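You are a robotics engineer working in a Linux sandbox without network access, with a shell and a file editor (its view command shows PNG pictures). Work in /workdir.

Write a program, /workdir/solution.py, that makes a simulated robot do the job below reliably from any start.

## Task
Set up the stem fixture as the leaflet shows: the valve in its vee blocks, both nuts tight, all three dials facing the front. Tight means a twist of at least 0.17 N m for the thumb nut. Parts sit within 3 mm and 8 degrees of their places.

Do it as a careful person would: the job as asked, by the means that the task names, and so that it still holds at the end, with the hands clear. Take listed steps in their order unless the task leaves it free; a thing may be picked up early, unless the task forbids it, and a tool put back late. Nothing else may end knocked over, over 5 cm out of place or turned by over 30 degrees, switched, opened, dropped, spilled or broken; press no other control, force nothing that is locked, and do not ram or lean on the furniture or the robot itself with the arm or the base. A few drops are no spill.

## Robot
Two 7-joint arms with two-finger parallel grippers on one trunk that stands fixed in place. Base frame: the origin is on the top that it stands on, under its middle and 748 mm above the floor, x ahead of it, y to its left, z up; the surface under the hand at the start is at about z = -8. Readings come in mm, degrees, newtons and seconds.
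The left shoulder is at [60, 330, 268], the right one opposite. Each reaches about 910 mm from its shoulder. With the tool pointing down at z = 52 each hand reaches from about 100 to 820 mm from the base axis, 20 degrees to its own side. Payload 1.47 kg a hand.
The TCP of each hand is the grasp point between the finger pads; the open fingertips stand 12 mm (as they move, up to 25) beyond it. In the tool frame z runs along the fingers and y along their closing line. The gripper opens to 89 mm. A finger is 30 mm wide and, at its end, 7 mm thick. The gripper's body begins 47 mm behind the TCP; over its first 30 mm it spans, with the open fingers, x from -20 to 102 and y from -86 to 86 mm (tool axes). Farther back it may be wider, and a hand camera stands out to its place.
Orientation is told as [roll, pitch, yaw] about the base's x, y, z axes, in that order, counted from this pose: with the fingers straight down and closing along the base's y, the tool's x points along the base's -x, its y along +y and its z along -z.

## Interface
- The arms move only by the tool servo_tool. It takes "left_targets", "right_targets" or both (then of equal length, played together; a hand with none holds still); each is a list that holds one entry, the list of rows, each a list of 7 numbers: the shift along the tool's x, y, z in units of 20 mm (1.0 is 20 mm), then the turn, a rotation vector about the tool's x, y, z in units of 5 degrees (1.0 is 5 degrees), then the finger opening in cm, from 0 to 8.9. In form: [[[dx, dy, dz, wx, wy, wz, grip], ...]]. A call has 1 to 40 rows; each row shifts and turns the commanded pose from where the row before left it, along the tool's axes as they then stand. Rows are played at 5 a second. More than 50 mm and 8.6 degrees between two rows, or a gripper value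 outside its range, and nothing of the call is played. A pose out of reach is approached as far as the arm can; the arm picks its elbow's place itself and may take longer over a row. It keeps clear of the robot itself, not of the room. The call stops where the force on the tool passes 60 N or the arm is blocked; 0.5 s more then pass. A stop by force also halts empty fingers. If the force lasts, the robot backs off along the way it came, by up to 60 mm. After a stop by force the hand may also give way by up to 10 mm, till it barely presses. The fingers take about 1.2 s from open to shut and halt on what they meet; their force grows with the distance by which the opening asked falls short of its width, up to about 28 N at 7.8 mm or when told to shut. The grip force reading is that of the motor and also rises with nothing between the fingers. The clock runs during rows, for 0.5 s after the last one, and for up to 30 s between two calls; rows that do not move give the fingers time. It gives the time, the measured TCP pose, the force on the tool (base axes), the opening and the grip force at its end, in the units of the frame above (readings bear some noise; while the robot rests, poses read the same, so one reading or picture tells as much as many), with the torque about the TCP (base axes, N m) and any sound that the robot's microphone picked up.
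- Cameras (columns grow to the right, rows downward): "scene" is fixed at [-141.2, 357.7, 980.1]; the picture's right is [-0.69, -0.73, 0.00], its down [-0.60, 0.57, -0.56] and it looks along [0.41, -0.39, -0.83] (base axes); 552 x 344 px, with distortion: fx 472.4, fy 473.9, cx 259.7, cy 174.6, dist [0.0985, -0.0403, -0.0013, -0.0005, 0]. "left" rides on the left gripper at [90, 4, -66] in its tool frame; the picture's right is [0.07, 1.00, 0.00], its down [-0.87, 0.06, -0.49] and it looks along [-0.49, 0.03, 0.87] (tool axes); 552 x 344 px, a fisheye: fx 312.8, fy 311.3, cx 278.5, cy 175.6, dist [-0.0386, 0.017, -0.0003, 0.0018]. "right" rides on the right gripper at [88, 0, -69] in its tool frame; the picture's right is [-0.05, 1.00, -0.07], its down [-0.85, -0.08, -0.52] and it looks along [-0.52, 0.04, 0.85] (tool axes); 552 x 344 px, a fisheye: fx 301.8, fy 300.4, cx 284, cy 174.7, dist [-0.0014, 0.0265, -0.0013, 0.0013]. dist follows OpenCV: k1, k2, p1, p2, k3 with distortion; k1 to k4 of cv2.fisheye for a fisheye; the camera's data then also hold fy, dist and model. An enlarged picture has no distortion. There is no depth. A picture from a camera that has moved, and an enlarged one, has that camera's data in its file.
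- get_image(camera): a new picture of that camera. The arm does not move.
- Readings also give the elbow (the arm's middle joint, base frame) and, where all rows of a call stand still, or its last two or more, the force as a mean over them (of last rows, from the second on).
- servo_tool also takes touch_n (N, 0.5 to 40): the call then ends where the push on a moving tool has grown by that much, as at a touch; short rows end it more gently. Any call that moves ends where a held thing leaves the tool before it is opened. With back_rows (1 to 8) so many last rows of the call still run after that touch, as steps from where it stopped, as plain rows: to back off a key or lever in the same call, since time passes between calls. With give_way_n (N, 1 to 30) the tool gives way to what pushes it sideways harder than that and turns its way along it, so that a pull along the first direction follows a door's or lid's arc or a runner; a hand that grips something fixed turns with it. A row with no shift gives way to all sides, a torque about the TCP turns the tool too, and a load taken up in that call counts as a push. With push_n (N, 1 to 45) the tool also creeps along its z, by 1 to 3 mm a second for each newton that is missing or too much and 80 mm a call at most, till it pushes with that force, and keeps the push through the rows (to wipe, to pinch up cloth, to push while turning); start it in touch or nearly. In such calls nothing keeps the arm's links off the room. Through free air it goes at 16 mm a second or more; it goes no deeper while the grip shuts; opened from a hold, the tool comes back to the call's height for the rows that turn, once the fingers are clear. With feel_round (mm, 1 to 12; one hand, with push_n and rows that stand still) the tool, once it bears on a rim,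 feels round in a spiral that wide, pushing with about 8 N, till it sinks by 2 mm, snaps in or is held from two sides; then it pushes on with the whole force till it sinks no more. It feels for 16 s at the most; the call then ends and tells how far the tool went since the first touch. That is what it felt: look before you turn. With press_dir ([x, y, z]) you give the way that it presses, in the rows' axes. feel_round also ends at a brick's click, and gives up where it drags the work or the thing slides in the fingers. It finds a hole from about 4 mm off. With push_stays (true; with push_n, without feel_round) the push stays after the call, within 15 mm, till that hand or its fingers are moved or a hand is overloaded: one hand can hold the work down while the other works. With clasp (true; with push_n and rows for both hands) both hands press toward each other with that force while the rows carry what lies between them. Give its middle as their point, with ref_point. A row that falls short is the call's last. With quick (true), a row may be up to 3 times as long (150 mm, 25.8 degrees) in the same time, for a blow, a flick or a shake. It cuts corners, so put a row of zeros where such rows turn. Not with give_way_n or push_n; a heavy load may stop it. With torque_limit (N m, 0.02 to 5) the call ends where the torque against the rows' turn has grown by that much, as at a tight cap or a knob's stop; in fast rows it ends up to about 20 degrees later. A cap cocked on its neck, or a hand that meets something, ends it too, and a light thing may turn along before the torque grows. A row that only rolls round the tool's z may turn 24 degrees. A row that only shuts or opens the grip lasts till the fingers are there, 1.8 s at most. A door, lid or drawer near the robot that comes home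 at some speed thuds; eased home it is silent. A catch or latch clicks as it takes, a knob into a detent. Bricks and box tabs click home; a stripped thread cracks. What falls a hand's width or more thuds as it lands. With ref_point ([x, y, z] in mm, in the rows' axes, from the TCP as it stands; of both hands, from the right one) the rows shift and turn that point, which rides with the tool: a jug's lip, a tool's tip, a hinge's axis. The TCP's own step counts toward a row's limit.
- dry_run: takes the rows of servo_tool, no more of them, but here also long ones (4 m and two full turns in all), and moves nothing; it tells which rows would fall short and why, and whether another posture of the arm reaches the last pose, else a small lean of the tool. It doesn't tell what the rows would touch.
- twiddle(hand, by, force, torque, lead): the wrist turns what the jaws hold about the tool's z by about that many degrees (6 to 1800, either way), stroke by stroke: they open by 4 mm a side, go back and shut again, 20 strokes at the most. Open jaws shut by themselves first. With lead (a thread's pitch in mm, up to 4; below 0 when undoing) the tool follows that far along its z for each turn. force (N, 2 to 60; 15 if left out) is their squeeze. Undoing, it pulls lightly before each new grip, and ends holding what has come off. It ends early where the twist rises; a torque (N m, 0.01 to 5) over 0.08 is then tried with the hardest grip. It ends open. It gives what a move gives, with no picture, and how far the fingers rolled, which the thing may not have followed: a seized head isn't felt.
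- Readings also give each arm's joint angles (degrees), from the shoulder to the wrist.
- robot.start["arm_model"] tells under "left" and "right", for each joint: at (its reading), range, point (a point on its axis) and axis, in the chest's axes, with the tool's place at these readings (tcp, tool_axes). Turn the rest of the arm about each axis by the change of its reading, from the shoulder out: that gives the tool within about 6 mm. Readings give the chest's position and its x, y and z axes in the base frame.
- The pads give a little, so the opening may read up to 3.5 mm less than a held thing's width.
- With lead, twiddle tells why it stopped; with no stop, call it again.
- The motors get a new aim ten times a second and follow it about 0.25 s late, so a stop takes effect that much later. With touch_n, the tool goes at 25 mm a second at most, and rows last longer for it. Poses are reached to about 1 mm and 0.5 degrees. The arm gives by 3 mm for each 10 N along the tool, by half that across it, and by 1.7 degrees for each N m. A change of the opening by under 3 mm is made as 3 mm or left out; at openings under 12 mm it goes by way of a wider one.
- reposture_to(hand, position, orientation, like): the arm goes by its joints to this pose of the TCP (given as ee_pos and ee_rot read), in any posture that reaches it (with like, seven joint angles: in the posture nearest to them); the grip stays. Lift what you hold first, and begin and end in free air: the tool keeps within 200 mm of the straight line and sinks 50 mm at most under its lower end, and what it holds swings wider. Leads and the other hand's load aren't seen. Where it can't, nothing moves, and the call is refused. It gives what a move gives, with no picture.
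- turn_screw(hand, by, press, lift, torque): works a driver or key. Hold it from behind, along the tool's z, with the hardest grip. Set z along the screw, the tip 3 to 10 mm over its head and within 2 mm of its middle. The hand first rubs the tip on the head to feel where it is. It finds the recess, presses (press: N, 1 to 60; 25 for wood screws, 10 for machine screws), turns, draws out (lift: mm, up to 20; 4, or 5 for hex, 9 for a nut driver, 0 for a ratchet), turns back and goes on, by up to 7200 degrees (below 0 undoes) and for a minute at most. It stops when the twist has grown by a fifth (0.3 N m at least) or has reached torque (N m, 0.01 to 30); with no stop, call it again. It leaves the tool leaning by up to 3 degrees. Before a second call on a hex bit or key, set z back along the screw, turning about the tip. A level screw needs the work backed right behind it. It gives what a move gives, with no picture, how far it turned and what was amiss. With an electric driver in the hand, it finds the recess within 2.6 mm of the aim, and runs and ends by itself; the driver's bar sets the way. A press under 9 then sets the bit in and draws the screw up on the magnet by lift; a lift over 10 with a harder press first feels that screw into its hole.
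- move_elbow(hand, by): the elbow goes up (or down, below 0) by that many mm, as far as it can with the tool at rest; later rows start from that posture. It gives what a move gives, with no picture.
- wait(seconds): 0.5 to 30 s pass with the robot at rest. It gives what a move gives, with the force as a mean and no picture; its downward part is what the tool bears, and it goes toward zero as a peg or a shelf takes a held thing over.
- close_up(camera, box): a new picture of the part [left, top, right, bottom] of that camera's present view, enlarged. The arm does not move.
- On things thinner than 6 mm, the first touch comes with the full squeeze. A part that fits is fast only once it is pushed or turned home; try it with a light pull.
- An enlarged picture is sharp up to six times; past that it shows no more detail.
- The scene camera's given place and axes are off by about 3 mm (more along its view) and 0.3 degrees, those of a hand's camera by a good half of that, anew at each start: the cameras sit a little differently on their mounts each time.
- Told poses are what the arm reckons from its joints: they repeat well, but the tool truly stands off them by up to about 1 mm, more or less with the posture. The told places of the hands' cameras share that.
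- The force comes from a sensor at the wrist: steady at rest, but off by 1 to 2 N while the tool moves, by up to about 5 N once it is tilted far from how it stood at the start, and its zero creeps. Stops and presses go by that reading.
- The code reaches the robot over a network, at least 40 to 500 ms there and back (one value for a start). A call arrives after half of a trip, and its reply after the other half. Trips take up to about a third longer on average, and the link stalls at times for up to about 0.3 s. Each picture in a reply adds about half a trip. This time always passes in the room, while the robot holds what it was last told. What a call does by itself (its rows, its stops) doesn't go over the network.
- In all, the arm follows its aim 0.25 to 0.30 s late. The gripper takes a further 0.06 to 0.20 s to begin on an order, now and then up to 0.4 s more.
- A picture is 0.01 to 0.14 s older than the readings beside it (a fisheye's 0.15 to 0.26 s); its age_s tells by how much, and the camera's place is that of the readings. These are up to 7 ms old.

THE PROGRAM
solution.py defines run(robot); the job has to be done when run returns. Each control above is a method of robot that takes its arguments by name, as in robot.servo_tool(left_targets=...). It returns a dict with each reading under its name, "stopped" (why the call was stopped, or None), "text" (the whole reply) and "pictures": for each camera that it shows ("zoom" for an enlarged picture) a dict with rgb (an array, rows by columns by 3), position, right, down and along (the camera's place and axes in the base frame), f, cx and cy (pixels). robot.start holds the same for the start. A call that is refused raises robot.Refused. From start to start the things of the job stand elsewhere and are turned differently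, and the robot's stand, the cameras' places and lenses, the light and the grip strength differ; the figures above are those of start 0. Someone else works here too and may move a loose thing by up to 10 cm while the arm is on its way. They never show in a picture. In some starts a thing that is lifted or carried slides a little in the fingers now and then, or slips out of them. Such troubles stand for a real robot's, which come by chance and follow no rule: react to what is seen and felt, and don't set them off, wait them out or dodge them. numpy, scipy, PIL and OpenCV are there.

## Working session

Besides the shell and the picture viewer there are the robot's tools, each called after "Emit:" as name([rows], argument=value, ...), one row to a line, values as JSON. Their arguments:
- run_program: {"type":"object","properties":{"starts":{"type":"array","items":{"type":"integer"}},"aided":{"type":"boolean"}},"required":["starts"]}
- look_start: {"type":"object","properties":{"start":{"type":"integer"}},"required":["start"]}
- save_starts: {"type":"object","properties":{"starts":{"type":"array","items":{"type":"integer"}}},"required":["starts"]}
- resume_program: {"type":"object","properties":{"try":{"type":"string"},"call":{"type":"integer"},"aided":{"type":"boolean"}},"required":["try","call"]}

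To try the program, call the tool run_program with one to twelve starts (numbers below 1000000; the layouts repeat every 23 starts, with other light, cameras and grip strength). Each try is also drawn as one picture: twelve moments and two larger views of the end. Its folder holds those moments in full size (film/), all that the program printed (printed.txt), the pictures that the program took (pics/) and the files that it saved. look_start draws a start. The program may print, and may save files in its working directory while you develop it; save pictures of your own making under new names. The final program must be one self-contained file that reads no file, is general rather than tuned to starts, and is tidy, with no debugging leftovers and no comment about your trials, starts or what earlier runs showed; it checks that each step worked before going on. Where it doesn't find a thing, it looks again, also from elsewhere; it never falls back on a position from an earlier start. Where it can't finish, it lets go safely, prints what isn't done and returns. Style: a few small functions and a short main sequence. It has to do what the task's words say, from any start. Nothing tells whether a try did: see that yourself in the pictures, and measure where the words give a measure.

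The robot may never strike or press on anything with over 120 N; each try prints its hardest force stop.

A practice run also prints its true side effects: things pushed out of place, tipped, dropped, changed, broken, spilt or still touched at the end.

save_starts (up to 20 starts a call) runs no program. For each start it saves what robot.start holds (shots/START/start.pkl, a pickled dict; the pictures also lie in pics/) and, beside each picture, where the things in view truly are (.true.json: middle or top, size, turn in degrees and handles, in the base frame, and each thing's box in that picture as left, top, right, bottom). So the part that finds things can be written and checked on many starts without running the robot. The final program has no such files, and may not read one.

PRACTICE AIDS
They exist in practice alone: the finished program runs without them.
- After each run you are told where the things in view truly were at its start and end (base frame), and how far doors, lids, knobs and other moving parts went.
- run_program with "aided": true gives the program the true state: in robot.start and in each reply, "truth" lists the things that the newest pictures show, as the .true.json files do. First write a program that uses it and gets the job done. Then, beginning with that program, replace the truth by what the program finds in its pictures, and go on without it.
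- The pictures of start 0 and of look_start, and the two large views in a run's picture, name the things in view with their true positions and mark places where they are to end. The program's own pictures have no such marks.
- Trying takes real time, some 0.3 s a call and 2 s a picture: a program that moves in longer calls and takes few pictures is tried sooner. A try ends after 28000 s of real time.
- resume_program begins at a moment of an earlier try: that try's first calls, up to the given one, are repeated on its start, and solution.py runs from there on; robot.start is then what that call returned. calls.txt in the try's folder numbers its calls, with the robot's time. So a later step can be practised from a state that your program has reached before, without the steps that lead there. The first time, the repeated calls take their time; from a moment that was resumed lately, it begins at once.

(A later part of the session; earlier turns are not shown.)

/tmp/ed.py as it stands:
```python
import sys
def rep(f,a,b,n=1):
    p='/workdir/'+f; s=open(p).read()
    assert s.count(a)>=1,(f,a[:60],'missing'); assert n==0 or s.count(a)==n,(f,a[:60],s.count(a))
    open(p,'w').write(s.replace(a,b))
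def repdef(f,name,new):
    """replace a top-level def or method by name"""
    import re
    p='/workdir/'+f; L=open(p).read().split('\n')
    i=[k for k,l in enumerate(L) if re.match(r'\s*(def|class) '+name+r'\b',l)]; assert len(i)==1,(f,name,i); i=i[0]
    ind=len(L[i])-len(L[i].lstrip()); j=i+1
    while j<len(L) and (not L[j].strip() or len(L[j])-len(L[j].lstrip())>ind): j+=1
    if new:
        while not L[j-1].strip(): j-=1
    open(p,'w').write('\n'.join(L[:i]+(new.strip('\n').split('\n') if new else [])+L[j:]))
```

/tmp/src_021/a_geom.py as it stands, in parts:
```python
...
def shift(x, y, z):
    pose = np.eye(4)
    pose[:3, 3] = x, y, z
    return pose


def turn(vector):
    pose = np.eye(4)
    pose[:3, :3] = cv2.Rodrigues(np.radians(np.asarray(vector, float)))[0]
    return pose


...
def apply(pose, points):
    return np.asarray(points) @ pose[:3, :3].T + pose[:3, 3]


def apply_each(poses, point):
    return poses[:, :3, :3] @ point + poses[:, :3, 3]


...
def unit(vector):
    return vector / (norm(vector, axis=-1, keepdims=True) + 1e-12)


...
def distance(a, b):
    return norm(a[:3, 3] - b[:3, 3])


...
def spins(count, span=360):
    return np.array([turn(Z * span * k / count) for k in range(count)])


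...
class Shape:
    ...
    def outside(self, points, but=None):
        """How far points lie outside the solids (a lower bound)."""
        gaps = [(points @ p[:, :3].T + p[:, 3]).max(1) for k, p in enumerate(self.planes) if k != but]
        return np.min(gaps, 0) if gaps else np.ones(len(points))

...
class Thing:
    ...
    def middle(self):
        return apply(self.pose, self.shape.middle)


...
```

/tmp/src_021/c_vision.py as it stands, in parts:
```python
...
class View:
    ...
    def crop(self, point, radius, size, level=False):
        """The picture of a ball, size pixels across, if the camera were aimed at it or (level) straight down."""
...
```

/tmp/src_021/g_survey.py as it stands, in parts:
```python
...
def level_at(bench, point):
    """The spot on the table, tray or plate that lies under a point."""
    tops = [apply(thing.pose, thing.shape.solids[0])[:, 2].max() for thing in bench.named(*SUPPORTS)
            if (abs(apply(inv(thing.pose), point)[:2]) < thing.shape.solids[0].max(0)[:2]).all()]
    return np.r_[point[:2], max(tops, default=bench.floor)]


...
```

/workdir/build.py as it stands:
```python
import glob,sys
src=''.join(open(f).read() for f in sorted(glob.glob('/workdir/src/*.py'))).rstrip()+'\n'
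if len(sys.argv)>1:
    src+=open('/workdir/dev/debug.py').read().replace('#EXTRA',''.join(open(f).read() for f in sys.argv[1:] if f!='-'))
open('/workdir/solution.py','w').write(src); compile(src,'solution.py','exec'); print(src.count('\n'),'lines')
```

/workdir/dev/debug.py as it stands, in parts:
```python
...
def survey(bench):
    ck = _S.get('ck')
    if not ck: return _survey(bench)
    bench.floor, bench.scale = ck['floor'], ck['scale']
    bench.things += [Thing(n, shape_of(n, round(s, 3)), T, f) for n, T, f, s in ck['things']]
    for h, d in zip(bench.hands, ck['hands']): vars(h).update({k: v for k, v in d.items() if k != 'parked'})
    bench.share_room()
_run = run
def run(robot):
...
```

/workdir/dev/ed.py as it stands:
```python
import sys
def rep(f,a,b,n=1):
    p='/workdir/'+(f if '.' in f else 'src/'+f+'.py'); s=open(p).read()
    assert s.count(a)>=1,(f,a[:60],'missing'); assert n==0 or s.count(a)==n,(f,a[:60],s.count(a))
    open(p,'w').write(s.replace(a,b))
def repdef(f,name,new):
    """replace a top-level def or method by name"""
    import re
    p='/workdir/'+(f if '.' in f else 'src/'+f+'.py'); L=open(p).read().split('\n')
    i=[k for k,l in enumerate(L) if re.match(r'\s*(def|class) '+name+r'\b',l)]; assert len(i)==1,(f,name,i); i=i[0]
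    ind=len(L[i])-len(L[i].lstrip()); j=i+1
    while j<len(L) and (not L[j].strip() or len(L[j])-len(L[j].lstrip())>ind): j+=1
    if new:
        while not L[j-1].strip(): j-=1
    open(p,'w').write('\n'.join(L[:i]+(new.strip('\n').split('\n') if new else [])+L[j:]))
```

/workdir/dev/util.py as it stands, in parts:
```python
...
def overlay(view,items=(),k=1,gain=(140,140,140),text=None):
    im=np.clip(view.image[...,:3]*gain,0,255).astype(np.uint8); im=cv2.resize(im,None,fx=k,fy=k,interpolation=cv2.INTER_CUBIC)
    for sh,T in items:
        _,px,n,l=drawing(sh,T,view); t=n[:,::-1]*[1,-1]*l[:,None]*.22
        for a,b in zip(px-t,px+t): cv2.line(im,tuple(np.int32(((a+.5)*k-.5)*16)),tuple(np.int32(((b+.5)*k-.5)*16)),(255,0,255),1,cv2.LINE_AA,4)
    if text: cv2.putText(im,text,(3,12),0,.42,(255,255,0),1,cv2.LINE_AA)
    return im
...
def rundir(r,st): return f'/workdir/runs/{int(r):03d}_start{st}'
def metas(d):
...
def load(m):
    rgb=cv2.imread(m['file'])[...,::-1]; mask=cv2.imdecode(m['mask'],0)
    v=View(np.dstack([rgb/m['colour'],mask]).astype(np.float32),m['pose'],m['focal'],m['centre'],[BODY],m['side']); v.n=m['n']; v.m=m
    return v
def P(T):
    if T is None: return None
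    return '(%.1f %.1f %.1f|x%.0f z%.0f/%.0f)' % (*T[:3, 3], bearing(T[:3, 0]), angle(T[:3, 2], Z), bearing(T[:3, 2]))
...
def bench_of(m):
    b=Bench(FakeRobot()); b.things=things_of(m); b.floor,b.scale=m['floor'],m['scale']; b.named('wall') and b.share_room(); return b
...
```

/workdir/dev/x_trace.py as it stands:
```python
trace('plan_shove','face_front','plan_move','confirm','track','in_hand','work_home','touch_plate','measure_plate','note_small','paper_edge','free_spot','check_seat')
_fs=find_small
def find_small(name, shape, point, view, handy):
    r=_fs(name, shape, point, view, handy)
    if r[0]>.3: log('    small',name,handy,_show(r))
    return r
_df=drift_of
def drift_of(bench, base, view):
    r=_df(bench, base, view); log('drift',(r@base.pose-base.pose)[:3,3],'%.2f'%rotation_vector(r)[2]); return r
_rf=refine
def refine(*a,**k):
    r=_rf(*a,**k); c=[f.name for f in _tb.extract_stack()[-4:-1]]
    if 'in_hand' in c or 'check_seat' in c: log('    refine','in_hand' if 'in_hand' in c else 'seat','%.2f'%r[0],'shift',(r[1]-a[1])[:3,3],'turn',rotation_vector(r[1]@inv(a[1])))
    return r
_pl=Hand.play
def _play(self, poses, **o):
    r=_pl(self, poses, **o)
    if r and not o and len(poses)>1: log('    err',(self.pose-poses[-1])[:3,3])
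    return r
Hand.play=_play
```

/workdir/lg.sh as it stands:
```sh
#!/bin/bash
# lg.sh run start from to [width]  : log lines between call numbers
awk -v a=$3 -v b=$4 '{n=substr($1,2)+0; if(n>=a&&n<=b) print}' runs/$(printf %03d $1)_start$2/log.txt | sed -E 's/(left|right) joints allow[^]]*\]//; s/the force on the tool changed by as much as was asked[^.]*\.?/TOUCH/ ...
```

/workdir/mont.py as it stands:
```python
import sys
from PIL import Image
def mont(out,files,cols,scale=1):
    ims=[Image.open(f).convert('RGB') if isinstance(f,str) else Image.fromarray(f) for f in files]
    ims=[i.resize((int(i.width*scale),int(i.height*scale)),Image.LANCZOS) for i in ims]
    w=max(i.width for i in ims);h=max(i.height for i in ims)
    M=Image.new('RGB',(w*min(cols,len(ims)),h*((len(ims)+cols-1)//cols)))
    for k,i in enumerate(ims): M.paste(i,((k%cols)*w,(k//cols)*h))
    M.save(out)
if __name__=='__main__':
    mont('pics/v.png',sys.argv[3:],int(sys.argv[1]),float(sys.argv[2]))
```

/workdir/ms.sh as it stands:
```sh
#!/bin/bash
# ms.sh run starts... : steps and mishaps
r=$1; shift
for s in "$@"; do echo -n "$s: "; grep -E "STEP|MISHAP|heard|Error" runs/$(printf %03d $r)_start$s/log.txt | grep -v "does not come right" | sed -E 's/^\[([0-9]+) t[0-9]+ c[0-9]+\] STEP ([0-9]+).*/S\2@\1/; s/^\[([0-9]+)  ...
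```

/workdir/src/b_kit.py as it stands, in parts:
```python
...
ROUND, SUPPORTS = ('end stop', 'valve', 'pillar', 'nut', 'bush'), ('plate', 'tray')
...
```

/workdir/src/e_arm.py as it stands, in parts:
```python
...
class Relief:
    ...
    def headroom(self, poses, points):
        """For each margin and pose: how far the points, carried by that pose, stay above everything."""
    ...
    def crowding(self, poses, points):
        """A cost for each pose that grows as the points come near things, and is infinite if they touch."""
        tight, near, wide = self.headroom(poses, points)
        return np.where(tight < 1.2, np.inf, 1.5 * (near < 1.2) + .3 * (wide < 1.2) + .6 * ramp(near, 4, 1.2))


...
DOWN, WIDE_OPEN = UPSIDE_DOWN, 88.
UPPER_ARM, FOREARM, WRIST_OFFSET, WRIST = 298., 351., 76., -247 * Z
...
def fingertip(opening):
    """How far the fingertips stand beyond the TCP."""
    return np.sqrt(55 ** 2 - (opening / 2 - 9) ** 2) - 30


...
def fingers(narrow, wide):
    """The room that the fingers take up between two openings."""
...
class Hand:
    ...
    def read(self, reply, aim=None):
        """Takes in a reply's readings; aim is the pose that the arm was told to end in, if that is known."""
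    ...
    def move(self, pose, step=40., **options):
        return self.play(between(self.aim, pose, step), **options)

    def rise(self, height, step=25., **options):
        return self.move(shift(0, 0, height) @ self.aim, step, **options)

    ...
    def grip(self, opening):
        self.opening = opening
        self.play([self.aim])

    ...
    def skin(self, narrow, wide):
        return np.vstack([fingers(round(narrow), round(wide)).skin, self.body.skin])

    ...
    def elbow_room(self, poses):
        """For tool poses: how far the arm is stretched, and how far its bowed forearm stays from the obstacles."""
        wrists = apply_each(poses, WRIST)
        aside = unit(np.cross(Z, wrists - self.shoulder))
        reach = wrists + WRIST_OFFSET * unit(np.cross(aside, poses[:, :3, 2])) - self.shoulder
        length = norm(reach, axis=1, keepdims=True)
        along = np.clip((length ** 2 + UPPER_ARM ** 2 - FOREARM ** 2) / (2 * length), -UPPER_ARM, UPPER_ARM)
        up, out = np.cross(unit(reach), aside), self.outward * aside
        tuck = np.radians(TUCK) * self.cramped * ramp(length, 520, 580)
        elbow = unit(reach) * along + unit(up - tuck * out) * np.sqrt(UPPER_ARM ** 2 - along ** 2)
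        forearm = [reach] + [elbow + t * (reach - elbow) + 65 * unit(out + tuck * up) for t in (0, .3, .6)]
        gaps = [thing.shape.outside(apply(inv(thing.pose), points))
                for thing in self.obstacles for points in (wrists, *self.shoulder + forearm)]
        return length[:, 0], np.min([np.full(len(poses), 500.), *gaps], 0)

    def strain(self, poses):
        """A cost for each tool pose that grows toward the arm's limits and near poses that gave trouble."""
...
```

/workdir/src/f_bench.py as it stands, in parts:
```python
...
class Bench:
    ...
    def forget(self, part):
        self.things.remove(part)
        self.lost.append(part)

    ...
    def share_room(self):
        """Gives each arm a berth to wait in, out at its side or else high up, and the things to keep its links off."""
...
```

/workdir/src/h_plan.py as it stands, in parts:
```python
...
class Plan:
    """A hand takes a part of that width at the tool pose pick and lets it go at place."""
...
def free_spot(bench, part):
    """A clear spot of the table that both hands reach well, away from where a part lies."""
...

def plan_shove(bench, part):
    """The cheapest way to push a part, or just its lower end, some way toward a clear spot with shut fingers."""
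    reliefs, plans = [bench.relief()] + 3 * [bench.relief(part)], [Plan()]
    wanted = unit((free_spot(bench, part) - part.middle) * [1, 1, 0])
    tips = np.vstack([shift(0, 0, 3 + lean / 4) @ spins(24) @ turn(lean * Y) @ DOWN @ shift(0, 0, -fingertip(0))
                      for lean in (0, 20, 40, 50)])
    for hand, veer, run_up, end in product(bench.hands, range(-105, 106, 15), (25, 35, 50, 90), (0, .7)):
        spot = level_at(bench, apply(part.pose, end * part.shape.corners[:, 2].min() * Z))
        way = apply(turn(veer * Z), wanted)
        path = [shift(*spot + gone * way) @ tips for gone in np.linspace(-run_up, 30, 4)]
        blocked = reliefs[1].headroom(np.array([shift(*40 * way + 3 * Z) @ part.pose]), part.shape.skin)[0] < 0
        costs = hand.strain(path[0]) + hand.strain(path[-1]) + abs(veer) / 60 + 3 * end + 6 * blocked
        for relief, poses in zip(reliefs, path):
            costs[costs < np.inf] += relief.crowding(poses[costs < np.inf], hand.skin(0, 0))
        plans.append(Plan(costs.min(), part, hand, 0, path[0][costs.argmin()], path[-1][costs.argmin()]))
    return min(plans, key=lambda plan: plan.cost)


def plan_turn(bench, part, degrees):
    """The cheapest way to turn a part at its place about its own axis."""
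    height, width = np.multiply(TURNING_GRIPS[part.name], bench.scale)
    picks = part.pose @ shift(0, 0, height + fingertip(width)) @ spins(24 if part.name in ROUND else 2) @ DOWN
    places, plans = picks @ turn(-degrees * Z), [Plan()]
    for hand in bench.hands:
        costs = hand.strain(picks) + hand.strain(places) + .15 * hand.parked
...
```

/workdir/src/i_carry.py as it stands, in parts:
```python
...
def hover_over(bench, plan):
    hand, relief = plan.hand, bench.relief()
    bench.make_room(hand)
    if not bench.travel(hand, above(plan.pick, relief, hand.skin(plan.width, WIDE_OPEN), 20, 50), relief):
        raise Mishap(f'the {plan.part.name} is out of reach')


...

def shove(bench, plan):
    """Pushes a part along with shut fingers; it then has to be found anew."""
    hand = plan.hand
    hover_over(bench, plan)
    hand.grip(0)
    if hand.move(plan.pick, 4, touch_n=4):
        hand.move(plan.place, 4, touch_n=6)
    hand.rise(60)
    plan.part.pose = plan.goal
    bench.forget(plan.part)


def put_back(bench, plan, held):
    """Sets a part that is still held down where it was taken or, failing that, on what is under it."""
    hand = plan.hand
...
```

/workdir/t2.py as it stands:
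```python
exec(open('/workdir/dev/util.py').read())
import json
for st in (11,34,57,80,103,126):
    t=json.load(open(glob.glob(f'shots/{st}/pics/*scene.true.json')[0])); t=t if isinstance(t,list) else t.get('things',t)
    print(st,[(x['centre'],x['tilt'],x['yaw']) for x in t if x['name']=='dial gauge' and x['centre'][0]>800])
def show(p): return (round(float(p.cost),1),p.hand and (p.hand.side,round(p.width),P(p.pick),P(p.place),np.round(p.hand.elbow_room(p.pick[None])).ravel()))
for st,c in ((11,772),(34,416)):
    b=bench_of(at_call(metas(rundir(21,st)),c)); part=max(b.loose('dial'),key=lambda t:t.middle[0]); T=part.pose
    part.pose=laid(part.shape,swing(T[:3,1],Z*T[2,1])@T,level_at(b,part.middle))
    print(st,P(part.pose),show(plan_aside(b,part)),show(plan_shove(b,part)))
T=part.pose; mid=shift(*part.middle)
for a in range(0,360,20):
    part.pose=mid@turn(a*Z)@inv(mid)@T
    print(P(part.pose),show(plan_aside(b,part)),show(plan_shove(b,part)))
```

```bash
cd /workdir && python3 - <<'E'
exec(open('/workdir/dev/ed.py').read())
rep('e_arm',"""        wrists = apply_each(poses, WRIST)
        aside = unit(np.cross(Z, wrists - self.shoulder))
        reach = wrists + WRIST_OFFSET * unit(np.cross(aside, poses[:, :3, 2])) - self.shoulder
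        length = norm(reach, axis=1, keepdims=True)
""","""        wrist, ahead = apply_each(poses, WRIST) - self.shoulder, poses[:, :3, 2]
        reach = wrist + WRIST_OFFSET * unit(np.cross(np.cross(wrist, ahead), ahead))
        length, aside = norm(reach, axis=1, keepdims=True), unit(np.cross(Z, wrist))
""")
rep('e_arm',"""        forearm = [reach] + [elbow + t * (reach - elbow) + 65 * unit(out + tuck * up) for t in (0, .3, .6)]
        gaps = [thing.shape.outside(apply(inv(thing.pose), points))
                for thing in self.obstacles for points in (wrists, *self.shoulder + forearm)]
""","""        forearm = [wrist, reach] + [elbow + t * (reach - elbow) + 65 * unit(out + tuck * up) for t in (0, .3, .6)]
        gaps = [thing.shape.outside(apply(inv(thing.pose), self.shoulder + points))
                for thing in self.obstacles for points in forearm]
""")
repdef('h_plan','plan_shove','''
def plan_shove(bench, part):
    """The cheapest way to get a part toward a clear spot with shut fingers.

    They drag it by its top, or push it or just its lower end after a run-up.
    """
    reliefs, plans = [bench.relief()] + 4 * [bench.relief(part)], [Plan()]
    wanted = unit((free_spot(bench, part) - part.middle) * [1, 1, 0])
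    tips = np.vstack([shift(0, 0, 3 + lean / 4) @ spins(24) @ turn(lean * Y) @ DOWN @ shift(0, 0, -fingertip(0))
                      for lean in (0, 20, 30, 40, 50)])
    ends = [level_at(bench, apply(part.pose, share * part.shape.corners[:, 2].min() * Z)) for share in (0, .7)]
    holds = [(end, run_up, 1 + 3 * k) for k, end in enumerate(ends) for run_up in (25, 35, 50, 90)]
    if part.name not in ROUND:
        holds.append((np.r_[ends[0][:2], apply(part.pose, part.shape.corners)[:, 2].max() - 6], 0, 0))
    for hand, veer, (spot, run_up, cost) in product(bench.hands, range(-105, 106, 15), holds):
        way = apply(turn(veer * Z), wanted)
        path = [shift(*spot + gone * way) @ tips for gone in np.linspace(-run_up, max(30, 60 - run_up), 4)]
        blocked = reliefs[1].headroom(np.array([shift(*40 * way + 3 * Z) @ part.pose]), part.shape.skin)[0] < 0
        costs = cost + hand.strain(path[0]) + hand.strain(path[-1]) + abs(veer) / 60 + 6 * blocked
        for relief, poses in zip(reliefs[run_up == 0:], path):
            costs[costs < np.inf] += relief.crowding(poses[costs < np.inf], hand.skin(0, 0))
        plans.append(Plan(costs.min(), part, hand, 0, path[0][costs.argmin()], path[-1][costs.argmin()]))
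    return min(plans, key=lambda plan: plan.cost)
''')
rep('h_plan','holds = [(end','touches = [(end'); rep('h_plan','holds.append','touches.append'); rep('h_plan','15), holds)','15), touches)')
repdef('i_carry','shove','''
def shove(bench, plan):
    """Pushes or drags a part along with shut fingers; it then has to be found anew."""
    hand = plan.hand
    hover_over(bench, plan)
    hand.grip(0)
    if hand.move(plan.pick, 3, touch_n=3.5):
        hand.move(plan.place, 4, touch_n=6)
    elif distance(hand.pose, plan.pick) < 7:
        hand.move(plan.place @ inv(plan.pick) @ hand.aim, 3, push_n=4, press_dir=(-hand.pose[2, :3]).tolist())
    hand.rise(60)
    plan.part.pose = plan.goal
    bench.forget(plan.part)
''')
E
python3 t2.py | tail -20 | cut -c1-250;  cat > dev/x_drag.py <<'E'
_pa=plan_aside
def plan_aside(bench, part):
    return Plan() if part.middle[0]>870 else _pa(bench,part)
E
echo /workdir/runs/021_start11/ck772.pkl > resume.txt; python3 build.py dev/x_trace.py dev/x_drag.py
```

```text
11 (892.5 159.0 5.5|x147 z90/57) (8.7, ('left', 37, '(885.8 158.1 30.8|x7 z143/7)', '(273.7 -1.9 30.8|x-80 z142/-80)', array([645.,  82.]))) (5.5, ('left', 0, '(874.6 154.2 39.3|x15 z130/15)', '(816.1 140.6 39.3|x15 z130/15)', array([622., 104.])))
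34 (891.4 142.2 5.8|x136 z90/46) (9.1, ('left', 37, '(884.6 142.6 31.1|x-4 z143/-4)', '(352.8 -94.8 31.1|x-50 z142/-50)', array([642.,  75.]))) (5.8, ('left', 0, '(875.8 142.2 40.0|x-0 z140/-0)', '(820.6 118.7 40.0|x-0 z140/-0)', array([629.,  91.]))
(891.4 142.2 5.8|x136 z90/46) (9.1, ('left', 37, '(884.6 142.6 31.1|x-4 z143/-4)', '(352.8 -94.8 31.1|x-50 z142/-50)', array([642.,  75.]))) (5.8, ('left', 0, '(875.8 142.2 40.0|x-0 z140/-0)', '(820.6 118.7 40.0|x-0 z140/-0)', array([629.,  91.])))
(886.4 145.5 5.8|x156 z90/66) (11.2, ('left', 37, '(878.1 143.1 33.4|x16 z143/16)', '(351.6 -93.4 33.4|x-50 z142/-50)', array([650.,  64.]))) (5.7, ('left', 0, '(868.4 140.7 39.6|x15 z130/15)', '(809.0 132.2 39.6|x15 z130/15)', array([620., 109.])))
(880.6 146.9 5.8|x176 z90/86) (inf, None) (5.4, ('left', 0, '(862.7 142.1 39.6|x15 z130/15)', '(803.2 133.7 39.6|x15 z130/15)', array([614., 112.])))
(874.7 146.2 5.8|x-164 z90/106) (inf, None) (5.2, ('left', 0, '(856.7 141.4 39.6|x15 z130/15)', '(797.3 133.0 39.6|x15 z130/15)', array([609., 113.])))
(869.3 143.6 5.8|x-144 z90/126) (7.6, ('left', 37, '(867.2 143.7 29.6|x-4 z150/-4)', '(338.3 -81.4 29.6|x-40 z150/-40)', array([643.,  84.]))) (5.0, ('left', 0, '(854.3 139.6 40.0|x15 z140/15)', '(794.9 131.1 40.0|x15 z140/15)', array([622., 121.])))
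(865.2 139.3 5.8|x-124 z90/146) (6.5, ('left', 37, '(863.1 139.4 29.6|x-4 z150/-4)', '(338.9 -81.0 29.6|x-60 z150/-60)', array([641.,  90.]))) (4.4, ('left', 0, '(849.6 139.3 40.0|x-0 z140/-0)', '(794.4 115.8 40.0|x-0 z140/-0)', array([605., 106.])))
(862.8 133.8 5.8|x-104 z90/166) (8.0, ('left', 37, '(855.3 135.7 29.2|x-14 z150/-14)', '(327.5 -78.4 29.2|x-60 z150/-60)', array([632.,  89.]))) (4.3, ('left', 0, '(847.2 133.8 40.0|x-0 z140/-0)', '(787.8 125.4 40.0|x-0 z140/-0)', array([604., 110.])
(862.4 127.9 5.8|x-84 z90/-174) (inf, None) (4.6, ('left', 0, '(846.9 127.9 40.0|x-0 z140/-0)', '(787.3 135.1 40.0|x-0 z140/-0)', array([605., 113.])))
(864.1 122.2 5.8|x-64 z90/-154) (inf, None) (4.7, ('left', 0, '(848.5 122.2 40.0|x-0 z140/-0)', '(789.0 129.4 40.0|x-0 z140/-0)', array([609., 115.])))
(867.6 117.4 5.8|x-44 z90/-134) (inf, None) (5.1, ('left', 0, '(852.1 117.4 40.0|x-0 z140/-0)', '(796.4 139.8 40.0|x-0 z140/-0)', array([613., 116.])))
(872.6 114.1 5.8|x-24 z90/-114) (inf, None) (5.4, ('left', 0, '(857.0 114.1 40.0|x-0 z140/-0)', '(801.3 136.5 40.0|x-0 z140/-0)', array([619., 115.])))
(878.4 112.6 5.8|x-4 z90/-94) (inf, None) (5.6, ('left', 0, '(862.8 112.6 40.0|x-0 z140/-0)', '(807.1 135.1 40.0|x-0 z140/-0)', array([625., 112.])))
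(884.3 113.3 5.8|x16 z90/-74) (inf, None) (5.8, ('left', 0, '(868.7 113.3 40.0|x-0 z140/-0)', '(813.1 135.7 40.0|x-0 z140/-0)', array([630., 108.])))
(889.7 115.9 5.8|x36 z90/-54) (inf, None) (6.2, ('left', 0, '(874.1 115.9 40.0|x-0 z140/-0)', '(818.4 138.3 40.0|x-0 z140/-0)', array([635., 103.])))
(893.8 120.2 5.8|x56 z90/-34) (inf, None) (5.9, ('left', 0, '(875.2 120.2 39.6|x-0 z130/-0)', '(815.6 127.5 39.6|x-0 z130/-0)', array([620.,  91.])))
(896.2 125.7 5.8|x76 z90/-14) (9.0, ('left', 7, '(855.5 135.6 30.0|x-14 z150/-14)', '(327.6 -78.6 30.0|x-60 z150/-60)', array([632.,  89.]))) (6.2, ('left', 0, '(880.6 125.7 40.0|x-0 z140/-0)', '(821.0 132.9 40.0|x-0 z140/-0)', array([638.,  94.])))
(896.5 131.6 5.8|x96 z90/6) (9.6, ('left', 7, '(854.9 127.0 30.0|x6 z150/6)', '(327.6 -78.6 30.0|x-60 z150/-60)', array([641., 107.]))) (6.0, ('left', 0, '(881.0 131.6 40.0|x-0 z140/-0)', '(821.6 123.2 40.0|x-0 z140/-0)', array([637.,  91.])))
(894.9 137.4 5.8|x116 z90/26) (9.4, ('left', 37, '(882.3 138.2 30.4|x-4 z143/-4)', '(348.6 -97.7 30.4|x-60 z142/-60)', array([641.,  78.]))) (5.8, ('left', 0, '(879.3 137.4 40.0|x-0 z140/-0)', '(819.9 128.9 40.0|x-0 z140/-0)', array([634.,  90.])))
1938 lines
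```

Emit:
resume_program(try="021_start11", call=772, aided=true)

```text
start 11: the program ran to its end; ended at 2068 s after 349 calls; force stops 0; side effects: none; picture: runs/022_start11/film.png
truly, at the start (base frame, mm): vee block middle [485.0, -132.0, 13.0], turned -24.0 degrees; end stop middle [243.0, -145.0, 16.0], turned 146.0 degrees; spacer pillar middle [476.0, 58.0, 22.0], turned -149.0 degrees; vee block middle [350.0, -47.0, 13.0], turned 5.0 degrees; end stop middle [357.0, -103.0, 16.0], turned -13.0 degrees; spacer pillar middle [570.0, 30.0, 22.0], turned 145.0 degrees; gauge bridge middle [289.0, 150.0, 3.0], turned -17.0 degrees; setting valve middle [885.0, -76.0, 24.0], turned -17.0 degrees; gauge bush middle [711.0, 40.0, 6.0], turned -160.0 degrees; dial gauge middle [654.0, -123.0, 10.0], turned -31.0 degrees; gauge bush middle [870.0, -208.0, 6.0], turned -74.0 degrees; dial gauge middle [885.0, 143.0, 6.0], turned 155.0 degrees; gauge bush middle [696.0, -148.0, 6.0], turned -3.0 degrees; dial gauge middle [649.0, 93.0, 6.0], turned -178.0 degrees; thumb nut middle [293.0, 41.0, 4.0], turned -145.0 degrees; thumb nut middle [219.0, -47.0, 4.0], turned 7.0 degrees
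truly, at the end (base frame, mm): vee block middle [536.0, -34.0, 31.0], turned -3.0 degrees; end stop middle [501.0, -32.0, 34.0], turned -98.0 degrees; spacer pillar middle [476.0, -29.0, 40.0], turned 162.0 degrees; vee block middle [621.0, -39.0, 31.0], turned -3.0 degrees; end stop middle [646.0, -41.0, 34.0], turned -61.0 degrees; spacer pillar middle [682.0, -43.0, 40.0], turned 141.0 degrees; gauge bridge middle [579.0, -37.0, 70.0], turned -4.0 degrees; setting valve middle [574.0, -36.0, 43.0], turned -93.0 degrees; gauge bush middle [536.0, -35.0, 75.0], turned -140.0 degrees; dial gauge middle [536.0, -35.0, 89.0], turned -4.0 degrees; gauge bush middle [622.0, -40.0, 75.0], turned -139.0 degrees; dial gauge middle [622.0, -40.0, 89.0], turned -4.0 degrees; gauge bush middle [579.0, -37.0, 75.0], turned 37.0 degrees; dial gauge middle [579.0, -38.0, 89.0], turned -4.0 degrees; thumb nut middle [475.0, -30.0, 83.0], turned -162.0 degrees; thumb nut middle [682.0, -44.0, 83.0], turned -71.0 degrees
cpu 109 wall 522 pics 59 MB 172
```

```bash
cd /workdir && ./ms.sh 22 11; J=1 ./lg.sh 22 11 0 350 200 | grep -E 'MISHAP|REFUSED|confirm|plan_shove|touch_n|push_n|leant|reposture' | sed -E "s/\{'position.*'like': /like/; s/F \[[^]]*\] w [0-9.]+ J/J/" | head -70
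```

```text
11: S15@0 [262 fingers did not get hold of the dial] [282 fingers did not get hold of the dial] S13@336 S14@341 
[8] confirm [dial(891.6 158.7 5.4|x154 z90/64) [v0 v1]] -> None cpu 2.6
[18] . l reposture_to like[36.92, 43.9, -40.0, 83.8, -24.3, 41.2, 115.9]} [759.3 101.3 124.2] [16 46 -136] F [-0.3 -0.9 -0.
[36] confirm [dial(891.3 158.8 5.5|x155 z90/65) [v2 v3]] -> None cpu 2.6
[36] plan_shove [dial(891.3 158.8 5.5|x155 z90/65)] -> [5.45 dial(891.3 158.8 5.5|x155 z90/65) left 0 (873.3 154.0 39.3|x15 z130/15) (814.8 140.5 39.3|x15 z130/15)]
[53] . l 17 {'touch_n': 3.5} [873.2 153.1 41.5] [0 50 -165] J [34 76 -37 57 -3 13 54] 
[54] . l 15 {'touch_n': 6} [815. 140.4 41.4] [0 50 -165] J [46 68 -42 80 -3 3 58] 
[85] confirm [dial(833.0 146.2 5.5|x154 z90/64) [v12 v13]] -> None cpu 2.6
[93] confirm [dial(832.3 146.0 5.5|x155 z90/65) [v14 v15]] -> None cpu 2.5
[93] plan_shove [dial(832.3 146.0 5.5|x155 z90/65)] -> [3.48 dial(832.3 146.0 5.5|x155 z90/65) left 0 (814.3 141.2 39.2|x15 z130/15) (755.9 127.7 39.2|x15 z130/15)]
[110] . l 17 {'touch_n': 3.5} [815.4 140.6 41.6] [0 50 -165] J [44 66 -40 80 -17 4 68] 
[111] . l 16 {'touch_n': 6} [797.1 138.5 41.6] [0 50 -165] J [48 65 -43 86 -16 2 70] @7 TOUCH
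[144] confirm [dial(817.6 146.0 5.4|x154 z90/64) [v26 v27]] -> None cpu 2.6
[152] confirm [dial(816.8 146.1 5.6|x156 z90/66) [v28 v29]] -> None cpu 2.5
[152] plan_shove [dial(816.8 146.1 5.6|x156 z90/66)] -> [3.46 dial(816.8 146.1 5.6|x156 z90/66) left 0 (798.9 141.2 39.3|x15 z130/15) (740.5 127.4 39.3|x15 z130/15)]
[169] . l 17 {'touch_n': 3.5} [799. 140.3 41.3] [0 50 -165] J [42 62 -38 83 -38 4 86] 
[170] . l 15 {'touch_n': 6} [780.6 139. 41.5] [0 50 -165] J [46 61 -41 88 -38 2 89] @7 TOUCH
[184] . l reposture_to like[52.94, 39.7, -40.0, 99.4, -40.8, 25.2, 99.2]} [692.9 90.4 90.4] [-4 46 -162] F [-0.7 0.1 -0.6] w 
[199] confirm [dial(801.0 147.5 5.7|x159 z90/69) [v35 v36]] -> None cpu 2.6
[213] . l reposture_to like[39.86, 42.4, -40.0, 90.0, -44.9, 20.6, 95.6]} [769.7 147.4 119.1] [-6 50 -169] F [-0.9 -0.5 -1.
[216] confirm [dial(801.1 147.8 5.6|x159 z90/69) [v35 v36 v37]] -> None cpu 2.6
[219] . l 12 {'touch_n': 4} [789.9 144.1 26.9] [0 53 -161] J [45 64 -41 83 -48 6 101] 
[231] . l 10 {'touch_n': 3.5} [271.9 -4.4 27. ] [0 50 69] J [10 16 28 148 90 40 -157] @10 TOUCH
[236] confirm [dial(269.5 -14.6 5.4|x28 z90/-62) [v39]] -> None
[250] confirm [dial(269.4 -14.5 5.7|x28 z90/-62) [v40 v41]] -> None cpu 2.4
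[256] confirm [dial(269.5 -14.3 5.5|x28 z90/-62) [v40 v41 v42]] -> None cpu 2.8
[259] . r 12 {'touch_n': 4} [274.9 -24. 33.1] [0 -52 118] J [-1 16 32 148 74 46 26] @12 TOUCH
[262] MISHAP the fingers did not get hold of the dial
[270] confirm [dial(269.4 -14.9 5.5|x28 z90/-62) [v43 v44]] -> None cpu 2.6
[276] confirm [dial(269.4 -14.8 5.6|x28 z90/-62) [v43 v44 v45]] -> None cpu 2.5
[279] . r 12 {'touch_n': 4} [277.1 -29.5 63.9] [0 -68 118] J [18 18 4 146 76 69 18] @3 TOUCH
[282] MISHAP the fingers did not get hold of the dial
[290] confirm [dial(269.6 -14.4 5.7|x28 z90/-62) [v46 v47]] -> None cpu 2.4
[296] confirm [dial(269.2 -14.4 5.8|x28 z90/-62) [v46 v47 v48]] -> None cpu 2.6
[299] . r 12 {'touch_n': 4} [274.2 -23.8 27. ] [0 53 -62] J [64 19 -33 146 84 63 -159] 
[307] . r 23 {'touch_n': 3.5} [600.6 -37.8 117.1] [0 -37 -4] J [70 29 -42 120 -28 9 -113] @23 TOUCH
[324] . r 12 {'touch_n': 4} [621.1 -39.7 143.6] [0 0 -94] J [50 40 -32 80 22 66 -71] 
```

```bash
cd /workdir && J=1 ./lg.sh 22 11 236 300 270 | grep -E 'plan_move|touch_n|MISHAP|\. r 1 ' | sed -E "s/\[dial\([^)]*\) <[^>]*> <[^>]*>\]//" | awk '!s[substr($0,6,80)]++' | head -30; python3 - <<'E'
exec(open('/workdir/dev/util.py').read())
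ms=metas(rundir(22,11)); b=bench_of(ms[45]); h=b.hands[1]; print(h.cramped,b.hands[0].cramped)
for pos,rot in (([274.9,-24,33.1],[0,-52,118]),([277.1,-29.5,63.9],[0,-68,118])):
    T=shift(*pos)@turn(Rotation.from_euler('xyz',rot,degrees=True).as_rotvec(degrees=True))@DOWN
    print(P(T),[apply(T,s)[:,2].min().round() for s in h.body.solids+fingers(46,46).solids], apply(T,WRIST))
ims=[overlay(load(ms[n]).crop(ms[n]['point'],70,340),gain=(110,143,115),text=str(n)) for n in (41,42,45,48)]
mont('pics/v.png',ims,4,1)
E
```

```text
[236] plan_move  -> [5.96 dial(269.5 -14.6 5.4|x28 z90/-62) right 36.98 (274.7 -24.4 26.6|x-62 z128/118) (599.5 -37.9 117.0|x-4 z143/-4)]
[236] plan_move [dial(269.5 -14.6 5.4|x28 z90/-62) <(48, 4, 4)> [0.00 0.00 0.00 0.00 0.00 0.00]] -> [1.04 dial(269.5 -14.6 5.4|x28 z90/-62) right 36.98 (269.5 -14.6 24.6|x118 z180/2) (311.4 -54.9 24.7|x60 z180/-147)]
[236] plan_move  -> [7.22 dial(311.4 -54.9 5.5|x-30 z90/-120) right 36.98 (311.4 -71.1 23.0|x90 z112/90) (634.6 -52.6 119.9|x-7 z143/111)]
[250] plan_move  -> [5.76 dial(269.4 -14.5 5.7|x28 z90/-62) right 36.98 (274.6 -24.2 26.8|x-62 z127/118) (599.5 -37.9 117.0|x-4 z143/-4)]
[257] . r 1 [274. -24.5 76.7] [0 -52 118] F [1.4 1.3 0.2] w 46.2 J [-2 6 33 150 72 53 32] 
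[258] . r 1 [274.9 -23.8 71.8] [0 -52 118] F [1.4 1.3 0.2] w 46.2 J [-2 7 33 150 72 52 31] 
[259] . r 12 {'touch_n': 4} [274.9 -24. 33.1] [0 -52 118] F [1.4 1.4 0.1] w 46.2 J [-1 16 32 148 74 46 26] @12 TOUCH
[260] . r 1 [275.1 -23.9 33.2] [0 -52 118] F [1.4 1.5 0.2] w 46.2 J [-1 17 32 148 73 46 25] 
[262] . r 1 [274.5 -24.4 87.7] [0 -52 118] F [1.3 1.3 0. ] w 87.7 J [-2 4 33 150 71 55 34] 
[262] MISHAP the fingers did not get hold of the dial
[262] plan_move  -> [7.69 dial(269.5 -14.3 5.5|x28 z90/-62) right 36.98 (277.2 -28.6 23.0|x-62 z112/118) (603.1 -38.1 122.1|x-4 z158/-4)]
[262] plan_move [dial(269.5 -14.3 5.5|x28 z90/-62) <(48, 4, 4)> [0.00 0.00 0.00 0.00 0.00 0.00]] -> [0.88 dial(269.5 -14.3 5.5|x28 z90/-62) right 36.98 (269.5 -14.3 24.7|x118 z180/114) (311.4 -54.9 24.7|x60 z180/-147)]
[262] plan_move  -> [7.07 dial(311.4 -54.9 5.5|x-30 z90/-120) right 36.98 (311.4 -71.1 23.0|x90 z112/90) (634.6 -52.6 119.9|x-7 z143/111)]
[270] plan_move  -> [7.70 dial(269.4 -14.9 5.5|x28 z90/-62) right 36.98 (277.0 -29.2 23.0|x-62 z112/118) (603.1 -38.1 122.1|x-4 z158/-4)]
[277] . r 1 [276.5 -28.8 72.8] [0 -68 118] F [2.3 2. 0.3] w 45.5 J [18 16 4 146 76 70 19] 
[278] . r 1 [277.4 -29.8 67.6] [0 -68 118] F [2.2 2. 0.2] w 45.5 J [18 17 4 146 76 70 18] 
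[279] . r 12 {'touch_n': 4} [277.1 -29.5 63.9] [0 -68 118] F [1.5 1.7 1.3] w 45.5 J [18 18 4 146 76 69 18] @3 TOUCH
[280] . r 1 [277.2 -29.5 64. ] [0 -68 118] F [2. 1.8 0.6] w 45.5 J [18 18 4 146 76 69 18] 
[282] . r 1 [276.9 -29.1 119.5] [0 -68 118] F [2.3 2.1 0. ] w 87.7 J [17 6 4 148 74 72 26] 
[282] plan_move  -> [7.93 dial(269.4 -14.8 5.6|x28 z90/-62) right 36.98 (274.7 -24.6 26.8|x118 z128/118) (599.5 -37.9 117.0|x176 z143/-4)]
[282] plan_move [dial(269.4 -14.8 5.6|x28 z90/-62) <(48, 4, 4)> [0.00 0.00 0.00 0.00 0.00 0.00]] -> [0.85 dial(269.4 -14.8 5.6|x28 z90/-62) right 36.98 (269.4 -14.8 24.8|x118 z180/-4) (311.4 -54.9 24.7|x60 z180/-147)]
[282] plan_move  -> [7.12 dial(311.4 -54.9 5.5|x-30 z90/-120) right 36.98 (311.4 -71.1 23.0|x90 z112/90) (634.6 -52.6 119.9|x-7 z143/111)]
[290] plan_move  -> [7.93 dial(269.6 -14.4 5.7|x28 z90/-62) right 36.98 (274.9 -24.2 26.8|x118 z127/118) (599.5 -37.9 117.0|x176 z143/-4)]
[297] . r 1 [274.4 -23.9 77. ] [0 52 -62] F [1.4 1.4 0. ] w 45.9 J [64 6 -34 149 75 59 -149] 
[298] . r 1 [274.6 -23.8 71.8] [0 53 -62] F [1.5 1.4 0.2] w 45.5 J [64 8 -34 149 76 60 -151] 
[299] . r 12 {'touch_n': 4} [274.2 -23.8 27. ] [0 53 -62] F [1.3 1.6 0.2] w 45.9 J [64 19 -33 146 84 63 -159] 
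[300] . r 1 [274.4 -23.8 27.1] [0 53 -62] F [1.7 1.6 1. ] w 35.1 J [64 19 -33 146 84 63 -159] 
False True
(274.9 -24.0 33.1|x-62 z128/118) [np.float64(45.0), np.float64(-23.0), np.float64(10.0), np.float64(88.0), np.float64(7.0), np.float64(7.0), np.float64(17.0), np.float64(17.0), np.float64(32.0), np.float64(32.0)] [ 366.28 -195.86  185.17]
(277.1 -29.5 63.9|x-62 z112/118) [np.float64(61.0), np.float64(-20.0), np.float64(-0.0), np.float64(76.0), np.float64(41.0), np.float64(41.0), np.float64(51.0), np.float64(51.0), np.float64(57.0), np.float64(57.0)] [ 384.62 -231.71  156.43]
```

```bash
cd /workdir && python3 - <<'E'
exec(open('/workdir/dev/ed.py').read())
rep('dev/debug.py',"""    bench.share_room()
""","""    class _F: start = _pk.load(open('/workdir/shots/0/start.pkl', 'rb'))
    for h in bench.hands: h.body = Hand(_F, h.side).body
    bench.share_room()
""")
rep('i_carry',"hand.move(plan.place, 4, touch_n=6)","hand.move(plan.place, 4, touch_n=10)")
E
./ms.sh 21 23 24 27 28 30 35 37 43
```

```text
23: S0@110 S1@132 S2@155 S3@178 S4@201 S5@234 S6@263 S7@287 S8@310 S9@353 S10@403 S11@428 S12@451 S13@475 S14@515 S15@574 S13@636 S14@644 
24: S0@237 [250 stopped in row 4 (right hand): the held thing le] S1@281 [295 fingers did not get hold of the vee block] S2@317 S3@340 S4@363 S5@397 S6@421 S7@445 S8@467 S9@505 S10@545 S11@567 S12@589 S13@612 S14@652 S15@695 [746 fingers did not get hold of the dial] [767 stopped in row 4 (right hand): the held thing le] S13@832 S14@840 
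27: S0@129 S1@151 S2@176 S3@198 S4@220 S5@256 S6@280 S7@304 S8@326 S9@365 S10@407 S11@430 [442 fingers did not get hold of the bush] [454 fingers did not get hold of the bush] S12@479 S13@542 S14@579 S15@633 S13@746 S14@754 
28: S0@221 S1@246 S2@290 S3@312 S4@334 S5@367 S6@392 S7@414 S8@436 S9@475 S10@514 S11@537 S12@560 S13@648 S14@694 S15@783 [853 dial sits askew in the fingers] [896 dial sits askew in the fingers] S13@964 S14@972 
30: S0@129 S1@183 S2@205 S3@228 S4@250 S5@280 S6@304 S7@331 S8@353 S9@394 S10@432 S11@455 S12@477 S13@500 S14@542 S15@603 [626 fingers did not get hold of the dial] S13@717 S14@722 
35: S0@141 S1@197 S2@220 S3@242 S4@265 S5@298 S6@320 S7@344 S8@367 S9@405 S10@447 S11@469 S12@492 S13@518 S14@555 [572 dial has moved] S15@681 S13@806 S14@816 
37: S0@153 S1@177 S2@199 S3@222 S4@244 S5@275 S6@298 S7@321 S8@343 S9@381 S10@419 S11@442 S12@465 S13@488 S14@527 S15@593 S13@651 S14@659 
43: S0@158 S1@182 S2@204 S3@226 S4@252 S5@286 S6@311 S7@335 S8@357 S9@396 S10@435 S11@458 S12@481 S13@503 S14@544 S15@613 <636 thud stopped in row > [636 stopped in row 13 (left hand): the held thing le] S13@704 S14@712 
```

```bash
cd /workdir && f(){ ./lg.sh 21 $1 $2 $3 200 | grep -E 'confirm|touch_n|MISHAP|\. [lr] 1 |plan_move|in_hand \[' | sed -E "s/\[[a-z ]+\([^)]*\) <[^>]*> [^ ]*\]//; s/F \[[^]]*\] //" | awk '!s[substr($0,6,60)]++' | tail -${4:-9}; echo; }; f 24 281 295; f 27 430 442; f 27 443 454 8; f 27 455 466 7; f 30 618 626; f 43 625 636
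```

```text
[281] plan_move [vee block(221.7 223.8 5.6|x81 z0/-50) <(2, 4, 4)> [0. 0.]] -> [2.58 vee block(221.7 223.8 5.6|x81 z0/-50) left 39.16 (221.7 223.8 27.1|x-99 z180/130) (288.7 -26.3 46.0|x-95 z180/-146)
[289] confirm [vee block(222.0 224.9 5.7|x81 z0/-93) [v76]] -> None
[290] . l 1 [221.9 224.5 76.2] [0 0 81] w 48.0 
[291] . l 1 [221.8 224.5 74.8] [0 0 81] w 48.0 left hand out of reach, approached as far as the arm can: row 1 (row 1: the arm would meet the robot's body; short by 4.0 mm and 0.0 deg
[292] . l 12 {'touch_n': 4} [221.8 224.5 74.8] [0 0 81] w 48.0 left hand out of reach, approached as far as the arm can: row 1 (row 1: the arm would meet the robot's body; short by 4.0
[293] . l 1 [221.8 224.5 74.8] [0 0 81] w 48.0 
[295] . l 1 [221.9 224.8 129.7] [0 0 81] w 88.1 
[295] MISHAP the fingers did not get hold of the vee block
[295] plan_move [vee block(222.0 224.9 5.7|x81 z0/-93) <(2, 4, 4)> [0. 0.]] -> [3.06 vee block(222.0 224.9 5.7|x81 z0/-93) left 39.16 (221.2 220.1 24.0|x81 z165/81) (289.1 -21.4 42.9|x-95 z165/-95)]

[430] plan_move  -> [inf None None 0.00 None None]
[436] confirm [bush(230.4 -240.3 -0.3|x-2 z0/-158) [v72]] -> None
[437] . r 1 [236.4 -240.6 77.6] [0 0 180] w 29.2 
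[438] . r 1 [235.9 -240.4 73. ] [0 0 180] w 29.2 
[439] . r 12 {'touch_n': 4} [235.7 -240.5 67.9] [0 0 180] w 29.2 right hand out of reach, approached as far as the arm can: row 3 (row 3: the arm would meet the robot's body; short b
[440] . r 1 [235.8 -240.5 68. ] [0 0 180] w 29.2 
[442] . r 1 [235.5 -240.1 123.3] [0 0 180] w 88.4 
[442] MISHAP the fingers did not get hold of the bush
[442] plan_move  -> [3.54 bush(230.4 -240.3 -0.3|x-0 z0/-177) right 20.42 (231.8 -235.5 27.7|x75 z180/3) (306.4 -37.4 96.7|x64 z180/-165)]

[449] . r 1 [231.9 -235.8 77.9] [0 0 -105] w 30.0 
[450] . r 1 [231.7 -235.4 72.6] [0 0 -105] w 30.0 
[451] . r 12 {'touch_n': 4} [232. -235.1 70.7] [0 0 -105] w 30.0 right hand out of reach, approached as far as the arm can: row 2 (row 2: the arm would meet the robot's body; short b
[452] . r 1 [232. -235.1 70.7] [0 0 -105] w 30.0 
[454] . r 1 [231.8 -236. 125.5] [0 0 -105] w 88.0 
[454] MISHAP the fingers did not get hold of the bush
[454] plan_move  -> [3.97 bush(230.8 -240.5 -0.3|x-0 z0/-162) left 20.42 (232.1 -235.7 27.7|x-105 z180/18) (301.4 -37.7 96.7|x-56 z180/-165)]
[454] plan_move  -> [inf None None 0.00 None None]

[462] confirm [bush(231.6 -240.0 -0.1|x0 z0/-151) [v74]] -> None
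[463] . l 1 [230.3 -235.3 76.9] [0 0 74] w 29.2 
[464] . l 1 [232.8 -235.5 71.5] [0 0 75] w 29.2 
[465] . l 11 {'touch_n': 4} [232.8 -235.5 27.7] [0 0 75] w 29.2 
[466] . l 1 [232.7 -235.6 27.9] [0 0 74] w 20.4 

[621] . r 1 [527.8 -459.8 76.8] [-3 0 59] w 48.4 
[622] . r 1 [525.7 -459.1 72.5] [-3 0 59] w 48.4 
[623] . r 12 {'touch_n': 4} [527.3 -460.3 38. ] [-3 0 59] w 48.4 @11 TOUCH
[624] . r 1 [526.6 -460.3 38.2] [-3 0 59] w 48.4 
[626] . r 1 [524.4 -458.6 92.6] [-3 0 59] w 87.6 
[626] MISHAP the fingers did not get hold of the dial
[626] plan_move  -> [inf None None 0.00 None None]
[626] plan_move [dial(531.2 -456.4 5.6|x149 z90/59) <(48, 4, 4)> [0.00 0.00 0.00 0.00 0.00 0.00]] -> [3.72 dial(531.2 -456.4 5.6|x149 z90/59) right 39.56 (530.0 -460.2 29.7|x-90 z159/82) (326.4 54.8 2
[626] plan_move  -> [5.00 dial(324.1 50.8 4.7|x-60 z90/-150) right 39.56 (317.1 46.8 27.0|x30 z135/30) (311.1 -255.7 120.2|x-61 z135/119)]

[629] confirm [dial(204.2 123.3 0.3|x-123 z87/147) [v115 v116 v117]] -> None
[630] . l 1 [190.9 121.2 70.7] [-4 54 175] w 47.5 
[631] . l 1 [191.8 120.1 65.6] [-6 52 173] w 47.5 
[632] . l 11 {'touch_n': 4} [191.2 122.7 22.7] [-6 52 173] w 47.5 
[633] . l 1 [191.7 122.9 22.8] [-6 52 172] w 37.0 
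[636] MISHAP @13 the held thing left the tool; the commanded pose is now the measured one
```

```bash
cd /workdir && python3 build.py dev/x_trace.py && df -h /workdir | tail -1 && du -sh runs
```

```text
1937 lines
/dev/vda        252G  4.9G   77G   6% /
3.3G	runs
```

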